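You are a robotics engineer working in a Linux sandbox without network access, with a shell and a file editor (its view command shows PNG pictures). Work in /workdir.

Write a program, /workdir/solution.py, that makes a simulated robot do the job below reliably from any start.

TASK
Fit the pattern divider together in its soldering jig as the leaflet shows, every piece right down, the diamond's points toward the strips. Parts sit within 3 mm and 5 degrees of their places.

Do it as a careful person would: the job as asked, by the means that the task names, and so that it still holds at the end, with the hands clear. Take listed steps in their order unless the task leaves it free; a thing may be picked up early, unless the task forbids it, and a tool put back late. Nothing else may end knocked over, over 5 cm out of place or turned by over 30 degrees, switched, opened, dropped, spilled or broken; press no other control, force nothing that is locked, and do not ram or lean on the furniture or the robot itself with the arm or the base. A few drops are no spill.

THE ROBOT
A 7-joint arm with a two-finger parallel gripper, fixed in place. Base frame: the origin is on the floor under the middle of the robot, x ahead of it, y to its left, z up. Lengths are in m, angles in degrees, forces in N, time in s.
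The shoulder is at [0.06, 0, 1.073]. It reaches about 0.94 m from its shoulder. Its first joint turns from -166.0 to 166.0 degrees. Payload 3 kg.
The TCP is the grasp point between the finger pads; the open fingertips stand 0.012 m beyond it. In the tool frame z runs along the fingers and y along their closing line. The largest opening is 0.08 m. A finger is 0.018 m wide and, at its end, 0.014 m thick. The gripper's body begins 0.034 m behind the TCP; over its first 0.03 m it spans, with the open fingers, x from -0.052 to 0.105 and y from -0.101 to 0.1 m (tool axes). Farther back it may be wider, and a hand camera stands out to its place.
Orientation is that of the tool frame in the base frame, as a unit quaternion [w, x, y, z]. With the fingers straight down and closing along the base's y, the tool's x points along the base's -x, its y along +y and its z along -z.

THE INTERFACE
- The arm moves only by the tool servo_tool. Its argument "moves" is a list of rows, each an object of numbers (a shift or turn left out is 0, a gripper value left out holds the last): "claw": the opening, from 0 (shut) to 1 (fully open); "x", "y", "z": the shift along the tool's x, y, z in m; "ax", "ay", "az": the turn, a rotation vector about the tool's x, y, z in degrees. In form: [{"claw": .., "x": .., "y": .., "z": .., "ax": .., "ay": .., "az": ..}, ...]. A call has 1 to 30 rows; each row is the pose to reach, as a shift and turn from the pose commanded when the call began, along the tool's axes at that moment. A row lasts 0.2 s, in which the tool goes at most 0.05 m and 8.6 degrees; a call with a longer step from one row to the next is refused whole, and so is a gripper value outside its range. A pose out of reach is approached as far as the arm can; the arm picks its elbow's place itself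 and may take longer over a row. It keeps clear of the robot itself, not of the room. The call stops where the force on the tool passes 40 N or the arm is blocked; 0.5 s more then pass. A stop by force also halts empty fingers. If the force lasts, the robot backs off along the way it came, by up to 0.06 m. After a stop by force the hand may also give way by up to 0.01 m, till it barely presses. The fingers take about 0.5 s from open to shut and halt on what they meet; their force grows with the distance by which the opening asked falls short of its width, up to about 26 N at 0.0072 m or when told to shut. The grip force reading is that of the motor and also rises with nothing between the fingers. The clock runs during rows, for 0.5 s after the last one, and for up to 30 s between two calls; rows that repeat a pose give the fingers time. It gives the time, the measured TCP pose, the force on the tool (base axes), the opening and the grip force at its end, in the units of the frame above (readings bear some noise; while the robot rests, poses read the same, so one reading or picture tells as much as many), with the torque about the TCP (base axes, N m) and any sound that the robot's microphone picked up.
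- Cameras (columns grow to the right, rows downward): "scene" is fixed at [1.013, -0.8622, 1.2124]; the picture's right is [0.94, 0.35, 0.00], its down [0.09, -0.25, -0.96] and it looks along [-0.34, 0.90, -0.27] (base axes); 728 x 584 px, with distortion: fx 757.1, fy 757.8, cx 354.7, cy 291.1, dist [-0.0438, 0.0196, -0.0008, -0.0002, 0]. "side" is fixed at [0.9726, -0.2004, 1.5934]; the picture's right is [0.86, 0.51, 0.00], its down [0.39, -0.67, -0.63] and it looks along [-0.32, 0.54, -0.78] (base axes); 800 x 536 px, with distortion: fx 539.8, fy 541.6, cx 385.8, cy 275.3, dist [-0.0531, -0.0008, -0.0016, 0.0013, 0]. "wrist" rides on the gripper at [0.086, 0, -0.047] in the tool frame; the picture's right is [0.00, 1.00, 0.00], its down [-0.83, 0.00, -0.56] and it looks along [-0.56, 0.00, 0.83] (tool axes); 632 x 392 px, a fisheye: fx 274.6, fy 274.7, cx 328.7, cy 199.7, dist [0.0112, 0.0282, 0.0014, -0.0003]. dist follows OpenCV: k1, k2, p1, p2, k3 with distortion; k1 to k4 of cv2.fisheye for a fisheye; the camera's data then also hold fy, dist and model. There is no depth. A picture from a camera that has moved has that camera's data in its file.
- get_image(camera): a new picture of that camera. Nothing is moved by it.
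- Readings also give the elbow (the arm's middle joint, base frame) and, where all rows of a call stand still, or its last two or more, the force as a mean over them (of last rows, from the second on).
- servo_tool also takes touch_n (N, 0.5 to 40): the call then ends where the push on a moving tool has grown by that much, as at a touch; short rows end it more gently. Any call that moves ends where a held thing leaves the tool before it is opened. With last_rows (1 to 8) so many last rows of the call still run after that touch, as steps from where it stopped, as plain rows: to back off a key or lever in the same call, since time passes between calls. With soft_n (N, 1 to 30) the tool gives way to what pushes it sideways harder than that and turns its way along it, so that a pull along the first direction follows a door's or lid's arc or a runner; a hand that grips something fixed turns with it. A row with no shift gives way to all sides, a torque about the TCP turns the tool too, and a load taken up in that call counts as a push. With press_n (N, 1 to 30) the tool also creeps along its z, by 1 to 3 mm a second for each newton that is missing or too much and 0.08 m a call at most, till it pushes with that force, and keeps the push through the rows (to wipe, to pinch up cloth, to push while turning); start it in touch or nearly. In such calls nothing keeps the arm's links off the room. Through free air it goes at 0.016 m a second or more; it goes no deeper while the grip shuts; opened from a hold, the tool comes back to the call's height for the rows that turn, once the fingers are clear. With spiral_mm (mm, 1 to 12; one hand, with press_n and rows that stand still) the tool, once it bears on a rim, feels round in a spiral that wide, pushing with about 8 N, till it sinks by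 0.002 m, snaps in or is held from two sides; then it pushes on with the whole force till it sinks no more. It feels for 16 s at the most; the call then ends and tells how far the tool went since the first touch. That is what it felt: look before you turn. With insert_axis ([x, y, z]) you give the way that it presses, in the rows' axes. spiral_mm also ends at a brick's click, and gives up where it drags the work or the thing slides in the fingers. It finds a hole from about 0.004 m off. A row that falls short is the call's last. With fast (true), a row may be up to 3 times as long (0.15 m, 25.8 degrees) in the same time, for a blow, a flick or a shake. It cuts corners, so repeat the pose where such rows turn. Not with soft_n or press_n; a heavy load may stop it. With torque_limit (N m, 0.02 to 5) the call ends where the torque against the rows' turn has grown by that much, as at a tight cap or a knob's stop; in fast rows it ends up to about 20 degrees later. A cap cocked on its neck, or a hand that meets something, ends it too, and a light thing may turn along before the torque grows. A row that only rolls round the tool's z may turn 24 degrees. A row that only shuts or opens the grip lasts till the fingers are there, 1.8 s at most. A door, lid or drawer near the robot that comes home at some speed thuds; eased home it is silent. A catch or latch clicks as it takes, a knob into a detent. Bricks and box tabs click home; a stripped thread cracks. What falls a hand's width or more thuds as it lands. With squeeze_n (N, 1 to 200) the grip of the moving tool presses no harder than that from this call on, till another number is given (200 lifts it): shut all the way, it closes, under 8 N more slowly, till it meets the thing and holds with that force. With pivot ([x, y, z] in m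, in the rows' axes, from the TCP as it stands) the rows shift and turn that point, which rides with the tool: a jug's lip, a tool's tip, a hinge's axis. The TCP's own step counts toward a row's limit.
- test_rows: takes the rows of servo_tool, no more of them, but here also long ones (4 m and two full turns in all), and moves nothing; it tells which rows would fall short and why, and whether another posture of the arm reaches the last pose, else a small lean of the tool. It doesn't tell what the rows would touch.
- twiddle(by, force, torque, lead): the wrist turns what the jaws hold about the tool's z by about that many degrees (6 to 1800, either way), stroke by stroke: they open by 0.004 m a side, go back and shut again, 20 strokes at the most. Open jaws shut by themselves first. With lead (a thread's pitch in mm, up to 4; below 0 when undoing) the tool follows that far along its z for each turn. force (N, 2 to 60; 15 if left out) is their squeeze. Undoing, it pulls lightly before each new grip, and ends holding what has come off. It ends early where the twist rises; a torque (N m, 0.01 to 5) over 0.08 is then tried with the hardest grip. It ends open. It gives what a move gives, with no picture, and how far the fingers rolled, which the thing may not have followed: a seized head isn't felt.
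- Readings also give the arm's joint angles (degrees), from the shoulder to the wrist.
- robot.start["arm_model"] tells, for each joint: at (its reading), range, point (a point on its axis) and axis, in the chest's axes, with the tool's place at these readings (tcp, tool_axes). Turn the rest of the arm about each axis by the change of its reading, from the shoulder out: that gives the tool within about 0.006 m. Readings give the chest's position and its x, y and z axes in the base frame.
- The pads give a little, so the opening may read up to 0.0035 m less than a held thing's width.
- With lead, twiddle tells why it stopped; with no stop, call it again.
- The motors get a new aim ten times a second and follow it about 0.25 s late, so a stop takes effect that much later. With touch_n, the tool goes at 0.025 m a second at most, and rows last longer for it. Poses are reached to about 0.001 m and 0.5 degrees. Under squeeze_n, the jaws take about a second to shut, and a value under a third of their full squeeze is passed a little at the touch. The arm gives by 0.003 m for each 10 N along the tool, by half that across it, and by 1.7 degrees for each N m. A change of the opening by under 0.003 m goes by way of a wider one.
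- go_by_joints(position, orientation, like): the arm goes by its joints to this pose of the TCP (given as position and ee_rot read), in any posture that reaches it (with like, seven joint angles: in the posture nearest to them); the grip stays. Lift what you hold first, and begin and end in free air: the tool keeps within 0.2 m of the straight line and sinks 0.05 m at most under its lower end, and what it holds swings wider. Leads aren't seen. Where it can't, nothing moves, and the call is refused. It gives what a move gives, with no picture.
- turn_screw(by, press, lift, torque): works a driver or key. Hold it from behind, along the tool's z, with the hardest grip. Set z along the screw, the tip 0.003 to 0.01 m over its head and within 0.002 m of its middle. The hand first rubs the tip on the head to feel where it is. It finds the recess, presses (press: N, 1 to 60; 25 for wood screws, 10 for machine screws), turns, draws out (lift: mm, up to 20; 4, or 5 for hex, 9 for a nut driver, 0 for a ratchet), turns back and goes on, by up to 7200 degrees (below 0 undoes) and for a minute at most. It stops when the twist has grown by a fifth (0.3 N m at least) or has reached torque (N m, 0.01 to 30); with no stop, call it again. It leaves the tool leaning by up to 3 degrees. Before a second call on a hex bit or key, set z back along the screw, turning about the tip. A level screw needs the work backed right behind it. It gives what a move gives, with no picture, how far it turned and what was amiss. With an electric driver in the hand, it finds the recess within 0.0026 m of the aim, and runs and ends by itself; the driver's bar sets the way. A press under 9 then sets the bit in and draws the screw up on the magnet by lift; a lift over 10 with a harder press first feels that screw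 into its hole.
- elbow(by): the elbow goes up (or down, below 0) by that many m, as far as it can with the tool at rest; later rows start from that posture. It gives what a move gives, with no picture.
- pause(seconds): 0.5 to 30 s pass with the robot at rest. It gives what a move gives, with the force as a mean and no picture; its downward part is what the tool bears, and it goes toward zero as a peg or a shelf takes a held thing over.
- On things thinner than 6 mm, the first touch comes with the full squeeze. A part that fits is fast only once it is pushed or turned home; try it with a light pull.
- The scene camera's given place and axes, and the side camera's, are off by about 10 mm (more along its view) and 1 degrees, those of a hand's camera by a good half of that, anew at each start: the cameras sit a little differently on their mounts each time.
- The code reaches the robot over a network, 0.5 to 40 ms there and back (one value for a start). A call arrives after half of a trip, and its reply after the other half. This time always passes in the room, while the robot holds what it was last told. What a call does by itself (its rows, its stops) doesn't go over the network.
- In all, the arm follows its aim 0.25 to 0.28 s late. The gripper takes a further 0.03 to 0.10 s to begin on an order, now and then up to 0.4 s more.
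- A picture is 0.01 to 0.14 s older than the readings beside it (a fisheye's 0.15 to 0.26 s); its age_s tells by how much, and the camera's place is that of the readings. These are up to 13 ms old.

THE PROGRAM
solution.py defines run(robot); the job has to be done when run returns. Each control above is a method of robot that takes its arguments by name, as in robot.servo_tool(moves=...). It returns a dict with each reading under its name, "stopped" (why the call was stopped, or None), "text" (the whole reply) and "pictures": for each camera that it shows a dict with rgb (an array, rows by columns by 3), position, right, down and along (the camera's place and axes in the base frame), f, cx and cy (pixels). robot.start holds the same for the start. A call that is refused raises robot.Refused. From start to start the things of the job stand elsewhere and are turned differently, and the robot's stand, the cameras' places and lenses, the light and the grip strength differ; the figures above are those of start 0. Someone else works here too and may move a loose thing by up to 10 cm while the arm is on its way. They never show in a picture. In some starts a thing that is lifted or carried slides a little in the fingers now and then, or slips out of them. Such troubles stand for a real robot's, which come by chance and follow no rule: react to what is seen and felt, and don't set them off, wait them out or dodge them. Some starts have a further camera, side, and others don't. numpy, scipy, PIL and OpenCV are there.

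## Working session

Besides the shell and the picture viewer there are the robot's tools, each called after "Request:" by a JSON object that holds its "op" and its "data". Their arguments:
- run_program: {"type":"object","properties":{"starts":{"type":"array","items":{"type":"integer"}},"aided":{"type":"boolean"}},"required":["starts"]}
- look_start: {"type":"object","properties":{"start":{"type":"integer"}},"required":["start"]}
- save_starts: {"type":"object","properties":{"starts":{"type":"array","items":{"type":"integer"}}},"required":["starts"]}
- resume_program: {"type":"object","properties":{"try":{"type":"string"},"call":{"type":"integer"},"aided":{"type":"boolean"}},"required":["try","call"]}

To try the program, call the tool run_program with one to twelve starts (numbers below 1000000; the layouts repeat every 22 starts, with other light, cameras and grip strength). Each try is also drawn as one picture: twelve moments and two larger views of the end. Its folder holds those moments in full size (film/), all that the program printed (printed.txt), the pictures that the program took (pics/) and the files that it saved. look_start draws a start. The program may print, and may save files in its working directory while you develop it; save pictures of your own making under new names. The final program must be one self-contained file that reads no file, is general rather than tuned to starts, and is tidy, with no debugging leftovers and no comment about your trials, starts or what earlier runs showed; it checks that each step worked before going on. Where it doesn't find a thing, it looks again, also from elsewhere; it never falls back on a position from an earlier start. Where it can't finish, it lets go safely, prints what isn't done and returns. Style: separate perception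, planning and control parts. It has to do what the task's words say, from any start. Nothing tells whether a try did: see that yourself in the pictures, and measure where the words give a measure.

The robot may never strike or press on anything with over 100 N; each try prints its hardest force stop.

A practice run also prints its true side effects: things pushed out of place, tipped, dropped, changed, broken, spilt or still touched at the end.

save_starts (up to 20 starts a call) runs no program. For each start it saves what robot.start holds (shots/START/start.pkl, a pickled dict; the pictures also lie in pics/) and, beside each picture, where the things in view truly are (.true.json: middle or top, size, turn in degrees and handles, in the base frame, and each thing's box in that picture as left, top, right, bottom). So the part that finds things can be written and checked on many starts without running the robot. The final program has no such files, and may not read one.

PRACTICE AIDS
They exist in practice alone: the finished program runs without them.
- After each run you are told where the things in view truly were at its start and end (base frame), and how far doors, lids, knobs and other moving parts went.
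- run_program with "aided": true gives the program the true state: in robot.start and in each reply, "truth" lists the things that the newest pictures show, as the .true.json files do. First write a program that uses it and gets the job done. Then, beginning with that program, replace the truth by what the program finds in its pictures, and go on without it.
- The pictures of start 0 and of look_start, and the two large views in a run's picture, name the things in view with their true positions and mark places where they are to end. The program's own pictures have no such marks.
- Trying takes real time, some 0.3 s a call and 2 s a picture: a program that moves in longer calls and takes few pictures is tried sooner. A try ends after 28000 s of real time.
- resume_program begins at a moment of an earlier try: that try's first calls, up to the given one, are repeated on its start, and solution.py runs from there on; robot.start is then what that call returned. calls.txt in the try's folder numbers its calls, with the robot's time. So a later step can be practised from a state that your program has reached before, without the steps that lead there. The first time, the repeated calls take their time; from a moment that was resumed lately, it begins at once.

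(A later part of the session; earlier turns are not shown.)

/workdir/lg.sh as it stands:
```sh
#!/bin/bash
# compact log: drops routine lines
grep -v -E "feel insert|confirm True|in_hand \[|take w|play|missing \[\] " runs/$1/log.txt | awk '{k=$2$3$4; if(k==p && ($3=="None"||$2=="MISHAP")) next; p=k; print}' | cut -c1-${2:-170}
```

```bash
cd /workdir && ./lg.sh 031_start50 200 | grep -v " update " | cut -c1-200 | head -150; cat xi.py
```

```text
36 survey q 0.69 jig [601.6 449.2 748.7] 38.9 bias [ 0.  -1.2  0. ] mount [ 1.8 -2.7 -8.7  0.1  0.2  0. ] clutter 62 862.0 35s
36 next_plan seat long strip [388.1 630.6 761.7] tilt 0 cost 0.5 hold [0. 0. 6.] lean 0 roll 0 j7 -72 0.7s
54 next_plan seat long strip [417.8 659.9 761.7] tilt 1 cost 0.6 hold [0. 0. 6.] lean 0 roll 0 j7 -74 0.6s
73 next_plan seat long strip [447.6 689.6 761.7] tilt 1 cost 1.5 hold [0.  0.  7.1] lean 8 roll 0 j7 -76 0.8s
82 INJECT long strip 12 13 [575. 485. 823.]
84 MISHAP in seat the long strip is not in the fingers [586.6 468.6 820.5]
97 adopt long strip [580.6 490.5 782.1] tilt 90 1.21 1.09 0.56
97 next_plan park ring [354.8 572.9 761.8] tilt 0 cost 0.1 hold [ 0.  0. 15.] lean 0 roll 0 j7 -27 1.5s
100 confirm False ring [354.8 572.9 761.8] 0.06 0.06 0.00 536 
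100 MISHAP in approach the ring is no longer where it was [354.8 572.9 761.8]
112 adopt ring [402.9 552.  761.8] tilt 0 0.94 0.96 0.64
112 next_plan park ring [402.9 552.  761.8] tilt 0 cost 0.1 hold [ 0.  0. 15.] lean 0 roll 0 j7 -32 1.5s
124 feel set_down 3 T [-0.4 -0.2  8.3] [ 0.1 -0.4 -0.3] [-3.  3.  2.]
139 adopt ring [620.1 285.5 762. ] tilt 0 0.89 0.89 0.51
139 next_plan erect long strip [580.6 490.5 782.1] tilt 90 cost 20.5 hold [0. 7. 0.] lean 90 roll 0 j7 -10 0.2s
152 feel set_down 3 T [ 0.5 -0.1 10. ] [-0.5 -0.3  1.4] [-3.  1.  2.]
154 feel erect 5 - [-0.  -0.2  0.6] [ 0.2 -0.6 -0.6] [ 2.  4. -2.]
156 feel erect 3 T [-0.2 -0.1  3.6] [-0.3  0.6  0.8] [ 3.  1. -1.]
158 feel erect 5 - [-0.4 -0.6 -0.7] [-1.7 -1.1  2. ] [ 0. -2.  3.]
159    erect grip 9.0 -> 8.5 [-0.4  0.4  0.3]
161    erect grip 0 -> 1.7 [-2.  -1.5  0. ]
165 jig_in_place False
177 move_jig [600.5 451.  748.7] 38.36822052112025
186 next_plan seat long strip [477.3 719.2 761.7] tilt 1 cost 14.4 hold [-36.    0.   15.6] lean 24 roll 8 j7 -80 0.7s
216 next_plan seat cross strip [747.3 357.2 761.7] tilt 0 cost 1.5 hold [ 0.  0. 13.] lean 0 roll 0 j7 -17 0.9s
224 INJECT cross strip 3 12 [725. 392. 841.]
226 MISHAP in seat the cross strip is not in the fingers [695.1 438.2 842.9]
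238 adopt cross strip [738.8 373.1 760.8] tilt 91 1.16 1.17 1.00
238 next_plan seat cross strip [776.6 327.6 761.7] tilt 0 cost 4.1 hold [ 0.  0. 13.] lean 0 roll 4 j7 -19 2.3s
267 feel feel_underside 3 T [ 2.4  1.1 11.3] [-0.1 -0.3  0. ] [ 0. -1.  0.]
274 next_plan seat cross strip [716.8 387.7 761.7] tilt 7 cost 6.0 hold [ 0.  0. 13.] lean 0 roll 0 j7 -13 2.1s
280 feel take 5 T [-0.5  0.1  3. ] [-1.8 -0.1  0.3] [-2.  5.  1.]
281 feel take 5 T [-1.   0.9  9. ] [ 0.8  0.3 -0.1] [ 2. -1.  0.]
282 MISHAP in take the fingers met something before they were around the cross strip [717.  387.6 761.6]
295 next_plan seat cross strip [717.  387.6 761.6] tilt 8 cost 7.5 hold [ 0.  0. 13.] lean 0 roll -4 j7 -13 2.3s
304 MISHAP in seat the cross strip is not in the fingers [716.5 388.6 828. ]
329 confirm False cross strip [739.1 373.1 760.8] 0.68 0.71 1.00 2430 
329 adopt cross strip [724.  381.6 762.7] tilt 86 0.98 1.09 1.00
455 next_plan seat cross strip [806.3 298.  761.6] tilt 0 cost 5.3 hold [-10.   0.  13.] lean 0 roll 4 j7 -22 1.3s
465 INJECT cross strip 3 12 [756. 334. 820.]
467 MISHAP in seat the cross strip is not in the fingers [698.3 392.3 841.4]
479 adopt cross strip [759.1 338.6 761.9] tilt 89 1.12 1.11 1.00
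479 adopt cross strip [754.1 480.8 759.4] tilt 40 0.85 0.75 0.38
479 next_plan erect cross strip [759.1 338.6 761.9] tilt 89 cost 21.1 hold [ 0. -7.  0.] lean 90 roll 0 j7 -34 0.7s
485 feel take 3 T [0.5 0.2 6.9] [ 0.5 -1.1  0. ] [1. 2. 2.]
486 MISHAP in take the fingers met something before they were around the cross strip [759.  338.5 761.9]
498 next_plan erect cross strip [759.2 338.7 761.8] tilt 89 cost 22.3 hold [10. -7.  0.] lean 90 roll 0 j7 -33 1.4s
504 feel take 3 T [0.1 0.  6.9] [-0.4 -0.4  0.7] [-1.  5. -2.]
505 MISHAP in take the fingers met something before they were around the cross strip [759.3 338.6 761.7]
517 next_plan erect cross strip [759.1 338.5 761.8] tilt 88 cost 23.0 hold [ 10. -11.   0.] lean 90 roll 0 j7 -33 0.8s
523 feel take 3 T [0.9 1.2 3.4] [0.2 0.5 0.2] [-1.  2. -1.]
526 MISHAP in set_down the cross strip is not in the fingers [765.6 347.2 788.2]
539 confirm False cross strip [754.1 480.8 759.4] 0.59 0.51 0.46 1307 
539 adopt cross strip [758.2 338.9 761.9] tilt 89 1.13 1.13 1.00
678 next_plan erect cross strip [758.2 338.8 761.8] tilt 89 cost 21.1 hold [ 0. -7.  0.] lean 90 roll 0 j7 -34 0.7s
684 feel take 5 T [-0.4  1.1 -0.7] [ 0.4 -0.5  1.1] [2. 1. 0.]
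685 feel take 3 T [-1.1  0.7  7.5] [-0.3 -1.4  0.7] [ 2. -1.  1.]
686 MISHAP in take the fingers met something before they were around the cross strip [758.2 338.7 761.8]
698 adopt cross strip [726.1 507.3 761.8] tilt 38 0.89 0.75 0.40
698 next_plan erect cross strip [758.1 338.8 762. ] tilt 89 cost 22.3 hold [10. -7.  0.] lean 90 roll 0 j7 -33 0.9s
704 feel take 3 T [-0.2 -0.   7.1] [-0.7 -0.1 -0.1] [-2.  0.  0.]
705 MISHAP in take the fingers met something before they were around the cross strip [758.1 338.6 762. ]
717 next_plan erect cross strip [757.9 338.7 762. ] tilt 89 cost 23.0 hold [ 10. -11.   0.] lean 90 roll 0 j7 -33 0.9s
723 feel take 3 T [ 0.2 -0.8  3.3] [ 1.   0.6 -0.3] [-2. -1. -2.]
726 MISHAP in set_down the cross strip is not in the fingers [761.1 347.9 788.7]
739 adopt cross strip [757.  338.9 762. ] tilt 89 1.09 1.12 1.00
739 next_plan erect cross strip [757.  338.9 762. ] tilt 89 cost 21.1 hold [ 0. -7.  0.] lean 90 roll 0 j7 -34 0.8s
745 feel take 3 T [ 0.3 -1.   6.9] [ 0.7 -0.8  1.4] [0. 1. 4.]
746 MISHAP in take the fingers met something before they were around the cross strip [757.  338.8 761.9]
758 next_plan erect cross strip [757.  338.9 761.9] tilt 89 cost 22.3 hold [10. -7.  0.] lean 90 roll 0 j7 -33 0.8s
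764 feel take 3 T [-2.6  0.6  7.2] [-0.5 -0.2  1.5] [ 1.  3. -3.]
765 MISHAP in take the fingers met something before they were around the cross strip [757.1 338.9 761.8]
777 next_plan erect cross strip [757. 339. 762.] tilt 89 cost 23.0 hold [ 10. -11.   0.] lean 90 roll 0 j7 -33 0.8s
783 feel take 3 T [-0.2  0.1  3.4] [0.  0.7 1.6] [ 1. -2. -3.]
786 MISHAP in set_down the cross strip is not in the fingers [761.6 347.5 789.5]
799 adopt cross strip [755.1 339.5 761.8] tilt 86 1.10 1.12 1.00
799 next_plan erect cross strip [755.1 339.5 761.8] tilt 86 cost 21.5 hold [ 0. -7.  0.] lean 90 roll 0 j7 -34 0.8s
805 feel take 3 T [ 0.1 -0.5  6.2] [-0.8  0.   0.2] [-2.  5. -1.]
806 MISHAP in take the fingers met something before they were around the cross strip [755.2 339.4 761.8]
818 next_plan erect cross strip [755.  339.3 761.9] tilt 86 cost 22.8 hold [-10.  -7.   0.] lean 90 roll 0 j7 -35 0.9s
824 feel take 3 T [-0.6 -0.1  5.6] [ 0.3 -0.3  0. ] [0. 2. 2.]
830 feel set_down 3 T [-2.8  1.2  9. ] [ 0.2  0.1 -0.9] [4. 0. 0.]
832 feel erect 5 - [ 0.3 -0.5  1.4] [-0.4  0.   0.1] [-2. -1. -3.]
834 feel erect 3 T [1.1 0.2 3.5] [-0.2 -1.   0.5] [ 1. -1. -4.]
836 feel erect 5 - [ 0.3 -0.6 -0.4] [-1.1 -0.3  0.1] [-1.  5.  0.]
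837    erect grip 9.0 -> 10.4 [-0.1  0.3 -0.2]
839    erect grip 0 -> 1.5 [-1.5 -1.5  0.4]
862 feel feel_underside 3 T [0.4 0.6 8. ] [0.3 0.2 0.6] [ 5. -2.  1.]
919 feel feel_underside 3 T [-1.5  0.3 11.7] [ 0.8 -0.2 -0.5] [3. 2. 0.]
927 next_plan stroke cross strip [723.  382.  762.3] tilt 87 by [ -0.5 -16.    0. ] lean 0 1.5s
930 feel drag 3 T [ 0.6 -1.4 12.8] [0.3 0.2 1.3] [-1.  1.  1.]
958 confirm False cross strip [726.1 507.3 761.8] 0.59 0.61 0.33 860 
1071 next_plan None cross strip
1096 adopt cross strip [721.2 367.8 763.3] tilt 90 0.92 1.01 1.00
1223 next_plan erect cross strip [721.4 368.  762.8] tilt 90 cost 20.4 hold [0. 7. 0.] lean 90 roll 0 j7 -14 0.2s
1230 feel take 3 T [ 0.1 -0.3  6.5] [-0.1 -1.1  0. ] [ 0. -4.  0.]
1231 MISHAP in take the fingers met something before they were around the cross strip [721.2 367.9 762.8]
1356 adopt cross strip [545.2 538.3 764.2] tilt 14 0.79 0.62 0.86
1356 next_plan seat cross strip [545.2 538.3 764.2] tilt 14 cost 7.7 hold [ 0.   0.  15.6] lean 24 roll 0 j7 -170 1.0s
1360 confirm False cross strip [545.2 538.3 764.2] 0.89 0.15 0.72 493 
1360 MISHAP in approach the cross strip is no longer where it was [545.2 538.3 764.2]
1512 next_plan erect cross strip [721.6 367.7 762.8] tilt 90 cost 21.6 hold [10.  7.  0.] lean 90 roll 0 j7 -14 0.1s
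1519 feel take 3 T [-0.   1.3  5.4] [-0.2  0.1  0.3] [-1.  3.  1.]
1525 feel set_down 3 T [ 0.2 -0.7  9.3] [1.1 0.3 1.2] [0. 0. 2.]
1527 feel erect 5 - [ 0.2 -0.3 -1.4] [ 0.  -0.3  0.2] [-2.  1.  2.]
1529 feel erect 3 T [ 0.5 -0.9  3.7] [-0.3 -0.2  0.1] [ 0. -5.  1.]
1531 feel erect 5 - [ 0.8  0.2 -0.3] [-0.7 -0.4 -0.6] [ 2.  1. -2.]
1532    erect grip 9.0 -> 8.5 [0.5 0.9 0.3]
1534    erect grip 0 -> 1.4 [-2.3 -1.6  0.1]
1545 next_plan None cross strip
1557 adopt cross strip [737.7 373.1 761. ] tilt 91 1.14 1.16 0.99
1557 next_plan erect cross strip [737.7 373.1 761. ] tilt 91 cost 20.5 hold [0. 7. 0.] lean 90 roll 0 j7 -21 0.1s
1570 feel set_down 3 T [ 1.5 -1.4  8.9] [-0.2 -0.9  0.6] [-1. -4.  7.]
1572 feel erect 5 - [-0.   0.4  0.2] [-0.3 -0.1 -0.3] [-1.  1.  0.]
1574 feel erect 3 T [-0.2 -0.4  3.9] [-0.5  0.   0.5] [1. 1. 0.]
1576 feel erect 5 - [1.2 0.4 0.6] [-0.3  0.5  0.5] [-2.  4.  0.]
1577    erect grip 9.0 -> 8.9 [1.1 0.2 0.1]
1579    erect grip 0 -> 1.6 [-0.7 -0.7  0.5]
1602 next_plan seat ring [247.5 630.1 761.9] tilt 0 cost 0.1 hold [ 0.  0. 15.] lean 0 roll 0 j7 -32 0.1s
1620 next_plan seat ring [620.  286.  762.1] tilt 0 cost 0.1 hold [ 0.  0. 15.] lean 0 roll 0 j7 -48 0.1s
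1637 next_plan seat ring [578.3 194.6 758.3] tilt 15 cost 0.3 hold [ 0.  0. 15.] lean 0 roll 0 j7 -27 0.0s
1655 next_plan seat ring [337.2 432.5 757.9] tilt 14 cost 0.5 hold [ 0.  0. 15.] lean 0 roll 0 j7 14 0.0s
1685 next_plan seat diamond [694.7 250.2 761.8] tilt 0 cost 0.1 hold [ 0.  0. 15.] lean 0 roll 0 j7 -29 0.0s
1734 next_plan seat handle [818.7 229.7 779.6] tilt 0 cost 1.3 hold [ 0.   0.  25.1] lean 8 roll 0 j7 -29 0.1s

# ---- injected drops (practice only) ----
SALT,CHANCE,AGAIN,MOST=7,{'long strip':.3,'cross strip':.45,'ring':.25,'diamond':.6,'handle':.5},.3,5
MAX_MISHAPS=24
_hover=Hands.hover; _state={}
def hover(self,goal,rim):
    arm=self.arm; spy=arm.robot
    rng=_state.setdefault('rng',np.random.default_rng(int(abs(sum(spy.start['position']))*1e4)+int(abs(self.world.jig[0,3])*1e3)+SALT))
    key=self.load.shape.name+str(len(self.world.open_seats(self.load.shape)))
    if spy.label=='seat' and _state.get('n',0)<MOST and _state.get('load') is not self.load and rng.random()<CHANCE[self.load.shape.name]*(AGAIN if _state.get('last')==key else 1):
        _state['n']=_state.get('n',0)+1; _state['last']=key
        way=self.planner.way(arm.pose,raised(self.load.tool(goal),rim+.02),arm.opening,self.load.shape.boxes.placed(self.load.held))
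        self.go(way[0],stride=.012); k=int(rng.integers(1,len(way)+1)); way=way[1:]+way[-1:]*3
        poses=[arm.pose]
        for g in way: poses+=arm.reach.path(poses[-1],g,.04)
        rows=arm.rows(poses[1:])[:min(k+4,30)]; k=min(k,len(rows)-3)
        for i,r in enumerate(rows[k-1:]): r['claw']=float((arm.opening+.008)/.08) if i<2 else 0.
        spy.say('INJECT',self.load.shape.name,k,len(way)-3,np.round(poses[k][:3,3]*1000))
        arm.reply=spy.servo_tool(moves=rows); arm.grip(0); self.check_load()
    _state['load']=self.load
    return _hover(self,goal,rim)
Hands.hover=hover
_grip=Arm.grip
def grip(self,opening,squeeze=FULL_SQUEEZE,**k):
    _grip(self,opening,squeeze,**k)
    if self.robot.label=='erect': self.robot.say('   erect grip',round(opening*1000,1),'->',round(self.opening*1000,1),np.array(self.reply['ft_force']))
Arm.grip=grip
```

```bash
cd /workdir && ./lg.sh 031_start48 200 | grep -v " update " | cut -c1-200 | tail -n +58 | head -90; echo; ./lg.sh 031_start46 200 | grep -v " update " | head -50
```

```text
1192 adopt cross strip [ 862.  -205.9  752. ] tilt 4 0.96 0.76 0.52
1192 next_plan seat cross strip [ 862.  -205.9  752. ] tilt 4 cost 4.4 hold [-10.   0.   8.] lean 16 roll 0 j7 33 0.2s
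1195 confirm False cross strip [ 862.  -205.9  752. ] 0.55 0.81 0.65 658 
1195 MISHAP in approach the cross strip is no longer where it was [ 862.  -205.9  752. ]
1233 adopt cross strip [741.6 393.3 786.5] tilt 40 0.96 0.85 0.49
1233 next_plan stroke cross strip [741.6 393.3 786.5] tilt 40 by [-20.9  24.2   0. ] lean 0 0.3s
1236 feel drag 3 - [ 1.2  1.  -1.3] [-0.2  0.1 -1.1] [-2.  0. -1.]
1237 MISHAP in drag the cross strip is not felt where it was seen [741.6 393.3 786.5]
1250 confirm False cross strip [741.6 393.3 786.5] 0.34 0.24 0.62 2086 
1389 next_plan stroke cross strip [682.3 244.9 757.7] tilt 54 by [-52.7 -49.1   0. ] lean 0 0.2s
1392 feel drag 3 T [1.5 0.2 1.2] [-0.3 -1.   1. ] [-4.  1.  2.]
1408 adopt cross strip [675.3 239.9 756.5] tilt 62 1.03 1.08 1.00
1457 adopt cross strip [ 815.4 -159.   752.5] tilt 4 0.86 0.75 0.64
1457 next_plan seat cross strip [ 815.4 -159.   752.5] tilt 4 cost 1.1 hold [0. 0. 6.] lean 0 roll 0 j7 34 0.4s
1460 confirm False cross strip [ 815.4 -159.   752.5] 0.55 0.94 0.65 725 
1460 MISHAP in approach the cross strip is no longer where it was [ 815.4 -159.   752.5]
1611 next_plan stroke cross strip [675.3 239.8 756.5] tilt 62 by [-46.7 -43.7   0. ] lean 0 0.7s
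1614 feel drag 3 T [-0.6  0.9  0.8] [ 0.2 -0.2  0.8] [ 0.  1. -1.]
1630 adopt cross strip [674.2 239.3 755.8] tilt 66 1.01 1.07 1.00
1729 adopt cross strip [562.3 597.4 756.6] tilt 51 0.99 0.92 0.59
1742 next_plan stroke cross strip [674.8 238.5 755.1] tilt 64 by [-46.8 -43.7   0. ] lean 0 1.2s
1745 feel drag 3 T [-1.1 -0.1  0.8] [ 0.6 -1.1  1. ] [ 1.  0. -3.]
1760 adopt cross strip [673.4 238.6 755.4] tilt 67 1.04 1.08 1.00
1760 next_plan stroke cross strip [562.3 597.4 756.6] tilt 51 by [ 23.7 -21.5   0. ] lean 0 0.6s
1763 feel drag 3 T [-0.1 -1.   3.9] [ 0.9 -0.4  0.1] [ 0.  1. -2.]
1916 adopt cross strip [724.6 412.7 782.1] tilt 36 0.88 0.86 0.59
1916 next_plan stroke cross strip [673.  238.8 755.6] tilt 67 by [-41.  -38.2   0. ] lean 0 1.1s
1920 feel drag 3 T [ 0.9  0.5 14.6] [ 0.1 -1.1 -0.8] [3. 0. 3.]
1937 adopt cross strip [668.1 234.6 753.2] tilt 76 1.09 1.13 1.00
1937 next_plan stroke cross strip [668.1 234.6 753.2] tilt 76 by [-41.1 -38.    0. ] lean 0 1.6s
1941 feel drag 3 T [-0.6 -1.  13.1] [-1.2 -0.7  0.2] [ 1. -3. -2.]
1958 adopt cross strip [666.4 233.5 750.5] tilt 87 1.02 1.01 1.00
1958 next_plan stroke cross strip [666.4 233.5 750.5] tilt 87 by [-35.3 -32.5   0. ] lean 0 1.3s
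1962 feel drag 3 T [-0.2  0.1 11.8] [-0.1 -0.3  0.4] [ 0. -3.  2.]
1979 adopt cross strip [646.1 214.7 749.9] tilt 93 0.96 0.90 1.00
1979 next_plan stroke cross strip [646.1 214.7 749.9] tilt 93 by [-17.7 -16.2   0. ] lean 0 1.3s
1983 feel drag 3 T [ 0.5 -0.4 12.5] [-1.1 -0.3  0.9] [ 0. -1.  0.]
2000 adopt cross strip [630.1 199.9 750.4] tilt 90 1.02 1.07 1.00
2000 next_plan erect cross strip [630.1 199.9 750.4] tilt 90 cost 21.7 hold [  0. -11.   0.] lean 90 roll 0 j7 -23 0.6s
2007 feel take 3 T [-0.1  0.   2.1] [ 0.3 -0.5  0.9] [-4. -1.  3.]
2010 MISHAP in set_down the cross strip is not in the fingers [417.8 513.9 791. ]
2022 adopt cross strip [551.8 438.9 788.5] tilt 23 1.32 0.90 0.96
2022 next_plan seat cross strip [551.8 438.9 788.5] tilt 23 cost 5.8 hold [ 0.   0.  14.1] lean 8 roll 0 j7 4 2.0s
2029 MISHAP in take the cross strip is not in the fingers [547.4 442.6 805.1]
2042 move_jig [634.7 371.4 749. ] 132.56923986972396
2080 adopt cross strip [691.1 258.2 752.3] tilt 87 1.12 1.18 1.00
2080 next_plan stroke cross strip [691.1 258.2 752.3] tilt 87 by [-65.1 -59.2   0. ] lean 0 1.3s
2084 feel drag 3 T [ 0.1 -0.1 12.1] [-0.3 -1.   1.1] [-2.  1. -2.]
2126 adopt cross strip [634.  205.6 752.8] tilt 86 0.98 1.11 1.00
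2126 next_plan erect cross strip [634.  205.6 752.8] tilt 86 cost 21.2 hold [ 0. 11.  0.] lean 90 roll 0 j7 -22 0.6s
2132 feel take 3 T [-1.3  0.7  1.9] [ 0.4  0.3 -0.1] [-1.  3.  0.]
2135 MISHAP in set_down the cross strip is not in the fingers [632.2 208.7 778.9]
2324 adopt cross strip [632.9 206.8 752.4] tilt 86 0.98 1.09 1.00
2324 next_plan erect cross strip [632.9 206.8 752.4] tilt 86 cost 21.2 hold [ 0. 11.  0.] lean 90 roll 0 j7 -21 0.5s
2337 feel set_down 3 T [ 0.3 -0.8 10.6] [-0.3 -0.3 -0.7] [ 3.  1. -4.]
2339 feel erect 5 - [ 0.2  0.6 -0.1] [ 0.1 -0.1 -1. ] [ 1. -2. -2.]
2341 feel erect 3 T [ 0.2 -0.1  3.3] [ 1.2 -0.4  0.7] [ 4. -2. -2.]
2343 feel erect 5 - [0.1 0.5 0.1] [-0.9 -0.9 -0.3] [1. 0. 2.]
2344    erect grip 9.0 -> 9.2 [-1.  -1.9 -0.6]
2346    erect grip 0 -> 3.3 [-2.2 -2.1  1.2]
2347 INJECT cross strip 5 13 [505. 449. 842.]
2349 MISHAP in seat the cross strip is not in the fingers [577.4 401.6 843.7]
2361 adopt cross strip [474.6 449.5 772.9] tilt 89 1.00 0.89 1.00
2361 next_plan erect cross strip [474.6 449.5 772.9] tilt 89 cost 20.7 hold [0. 7. 0.] lean 90 roll 0 j7 -55 0.3s
2373 feel set_down 3 T [ 1.  -1.1  0.4] [-0.1  0.  -1.1] [1. 3. 2.]
2375 feel erect 5 - [0.1 0.8 1.1] [0.2 0.1 0.8] [ 3.  1. -1.]
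2377 feel erect 3 T [-0.3 -0.6  3.6] [-0.5 -0.1  1.1] [ 1. -2.  0.]
2379 feel erect 5 - [ 0.9 -1.4 -0.4] [ 0.  -1.3  0.3] [-1.  0.  0.]
2380    erect grip 9.0 -> 7.6 [-2.2 -1.7 -1.2]
2382    erect grip 0 -> 3.0 [-0.4  0.1  0.8]
2405 feel feel_underside 3 T [1.3 0.3 8.1] [0.8 0.7 0.5] [ 8. -7.  4.]
2463 feel feel_underside 3 T [-0.9 -0.2  8.3] [-1.1 -0.2 -0.3] [ 6. -6. -1.]
2512 feel feel_underside 3 T [-0.   0.4  7.9] [-1.1  0.2 -0.2] [ 8. -6. -2.]
2555 MISHAP in seat the cross strip does not go into its seat [651.6 353.  782. ]
2559 in_hand None
2577 feel feel_underside 3 T [-0.3 -0.   8.5] [0.  0.1 0.1] [4. 7. 1.]
2586 in_hand None
2629 feel feel_underside 3 T [0.4 1.  8. ] [ 0.3 -0.4  1.4] [ 5.  4. -2.]
2638 in_hand None
2678 feel set_down 3 - [ 1.8 -0.6 -0.1] [ 0.4 -0.1 -1. ] [-3. -1. -2.]
2729 confirm False cross strip [729.9 410.7 773. ] 0.68 0.56 0.82 1016 
2729 adopt cross strip [739.2 396.4 784.9] tilt 33 0.96 0.87 0.52
2742 adopt cross strip [804.8 240.1 763.4] tilt 95 0.97 0.99 1.00
2742 next_plan stroke cross strip [739.2 396.4 784.9] tilt 33 by [-21.1  24.    0. ] lean 0 0.3s
2745 feel drag 3 - [0.2 0.8 0.4] [ 1.1 -0.5  0. ] [ 0.  0. -3.]
2746 MISHAP in drag the cross strip is not felt where it was seen [739.2 396.4 784.9]
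2758 confirm False cross strip [739.2 396.4 784.9] 0.47 0.48 0.74 1702 
2895 next_plan erect cross strip [804.6 240.  764.2] tilt 96 cost 22.5 hold [-10.   7.   0.] lean 90 roll 0 j7 -29 0.1s
2908 feel set_down 3 T [-0.7  0.9 11.7] [-1.   0.1 -0.6] [-4. -4. -2.]
2910 feel erect 5 - [-0.2 -0.6 -0.1] [0.5 0.3 0. ] [-1.  2.  2.]

36 survey q 0.72 jig [607.3 353.5 749.2] 135.0 bias [ 1. -0.  0.] mount [ 1.4  3.2 -7.7  0.  -0.6 -0.1] clutter 63 823.8 41s
36 next_plan seat long strip [422.4 522.4 762.3] tilt 1 cost 1.0 hold [0. 0. 6.] lean 0 roll 0 j7 -80 0.5s
53 next_plan seat long strip [452.2 552.3 762.2] tilt 0 cost 0.9 hold [0. 0. 6.] lean 0 roll 0 j7 -80 0.4s
62 INJECT long strip 6 9 [567. 432. 821.]
85 feel feel_underside 3 T [-0.2  0.3  1.2] [-0.1 -0.5  0.2] [-2.  2.  1.]
140 feel feel_underside 3 T [ 0.5 -0.   7.4] [-0.3 -0.2  0. ] [1. 1. 1.]
190 feel feel_underside 3 T [-0.3 -0.   6.8] [ 0.  -0.3 -0.3] [0. 0. 1.]
234 MISHAP in seat the long strip does not go into its seat [624.9 371.2 782.2]
265 next_plan seat long strip [451.9 551.8 762.2] tilt 0 cost 0.8 hold [0. 0. 6.] lean 0 roll 0 j7 -80 0.3s
273 MISHAP in seat the long strip is not in the fingers [451.9 552.9 799.9]
287 adopt long strip [453.2 551.7 762.2] tilt 0 0.79 0.59 0.50
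287 next_plan seat long strip [453.2 551.7 762.2] tilt 0 cost 0.8 hold [0. 0. 6.] lean 0 roll 0 j7 -81 0.3s
295 MISHAP in seat the long strip is not in the fingers [452.4 552.  806.1]
308 adopt long strip [453.9 550.9 762.2] tilt 0 0.84 0.59 0.59
308 next_plan seat long strip [453.9 550.9 762.2] tilt 0 cost 0.9 hold [0. 0. 6.] lean 0 roll 0 j7 -81 0.4s
336 feel feel_underside 3 T [ 0.9 -1.3  1. ] [-0.3 -0.3  0.3] [2. 0. 1.]
395 feel feel_underside 3 T [-1.   0.2 10.1] [-0.3 -0.4  0.6] [ 2.  3. -1.]
443 feel feel_underside 3 T [-0.3  0.2  5.7] [-0.6  0.1 -0.2] [ 2.  0. -2.]
488 MISHAP in seat the long strip does not go into its seat [624.9 371.2 782.2]
510 feel feel_underside 3 T [-0.   0.2  2.6] [ 0.  -0.7  0.1] [-3. -4. -4.]
530 next_plan seat long strip [452.2 552.1 762.2] tilt 0 cost 0.8 hold [0. 0. 6.] lean 0 roll 0 j7 -80 0.3s
560 feel feel_underside 3 T [0.4 0.3 4. ] [-0.8 -0.5 -0.7] [3. 3. 3.]
617 feel feel_underside 3 T [0.5 0.2 7.2] [-0.7 -0.2 -0.5] [3. 1. 4.]
666 feel feel_underside 3 T [-0.3  0.7  6.5] [0.3 0.3 0.1] [ 0. -2. -3.]
713 MISHAP in seat the long strip does not go into its seat [624.9 371.2 782.2]
734 feel feel_underside 3 T [0.7 0.2 2.8] [-1.   0.1 -0.6] [-2.  0. -2.]
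755 next_plan seat long strip [452.2 552.1 762.2] tilt 0 cost 0.8 hold [0. 0. 6.] lean 0 roll 0 j7 -80 0.4s
785 feel feel_underside 3 T [-0.4  0.4  2.4] [ 0.8  0.2 -0.2] [0. 2. 0.]
844 feel feel_underside 3 T [-0.2 -1.   8.5] [0.8 0.5 0.2] [ 2.  2. -2.]
894 feel feel_underside 3 T [-0.3 -0.5  6.2] [-0.6  0.3  0.8] [3. 1. 1.]
940 MISHAP in seat the long strip does not go into its seat [624.9 371.2 782.2]
961 feel feel_underside 3 T [-0.6 -0.7  2.4] [ 1.  -0.1  0.3] [ 0.  2. -1.]
981 next_plan seat long strip [452.2 552.1 762.2] tilt 0 cost 0.8 hold [0. 0. 6.] lean 0 roll 0 j7 -80 0.2s
1011 feel feel_underside 3 T [-0.4  0.1  5. ] [ 0.4 -0.6  0.5] [-1.  3.  4.]
1068 feel feel_underside 3 T [ 0.2 -0.2  4.7] [ 0.1 -0.7  0.1] [0. 5. 0.]
1119 feel feel_underside 3 T [-0.4 -1.2  8.2] [-0.7 -0.6  1. ] [ 3.  5. -5.]
1161 MISHAP in seat the long strip does not go into its seat [624.9 371.2 782.2]
1186 next_plan seat long strip [452.2 552.1 762.2] tilt 0 cost 0.8 hold [0. 0. 6.] lean 0 roll 0 j7 -80 0.2s
1216 feel feel_underside 3 T [0.4 0.5 3.3] [-0.1 -0.5  0.2] [-1.  6.  1.]
1275 feel feel_underside 3 T [-0.2  0.6  7.2] [ 0.9 -0.1 -0.1] [ 0.  3. -3.]
1327 feel feel_underside 3 T [ 0.1 -0.2  6.9] [ 0.7 -0.6 -0.2] [1. 1. 3.]
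1371 MISHAP in seat the long strip does not go into its seat [624.9 371.2 782.2]
1375 in_hand None
1396 move_jig [608.  354.5 749.2] 135.02373665765495
1396 next_plan seat long strip [452.2 552.1 762.2] tilt 0 cost 0.8 hold [0. 0. 6.] lean 0 roll 0 j7 -80 0.3s
1423 feel feel_underside 3 T [-0.1  0.3  1.2] [-0.9 -0.5  1.1] [ 4.  2. -5.]
1482 feel feel_underside 3 T [ 0.1 -0.3  2.6] [ 0.4 -0.2  0.4] [ 4.  1. -1.]
1533 feel feel_underside 3 T [-0.3  0.7  7.7] [-0.5  0.6 -0.6] [-3. -5.  0.]
1578 MISHAP in seat the long strip does not go into its seat [625.7 372.2 782.2]
1601 feel feel_underside 3 T [ 0.4  1.  10.8] [ 0.8 -0.5 -0.9] [-4.  5.  3.]
```

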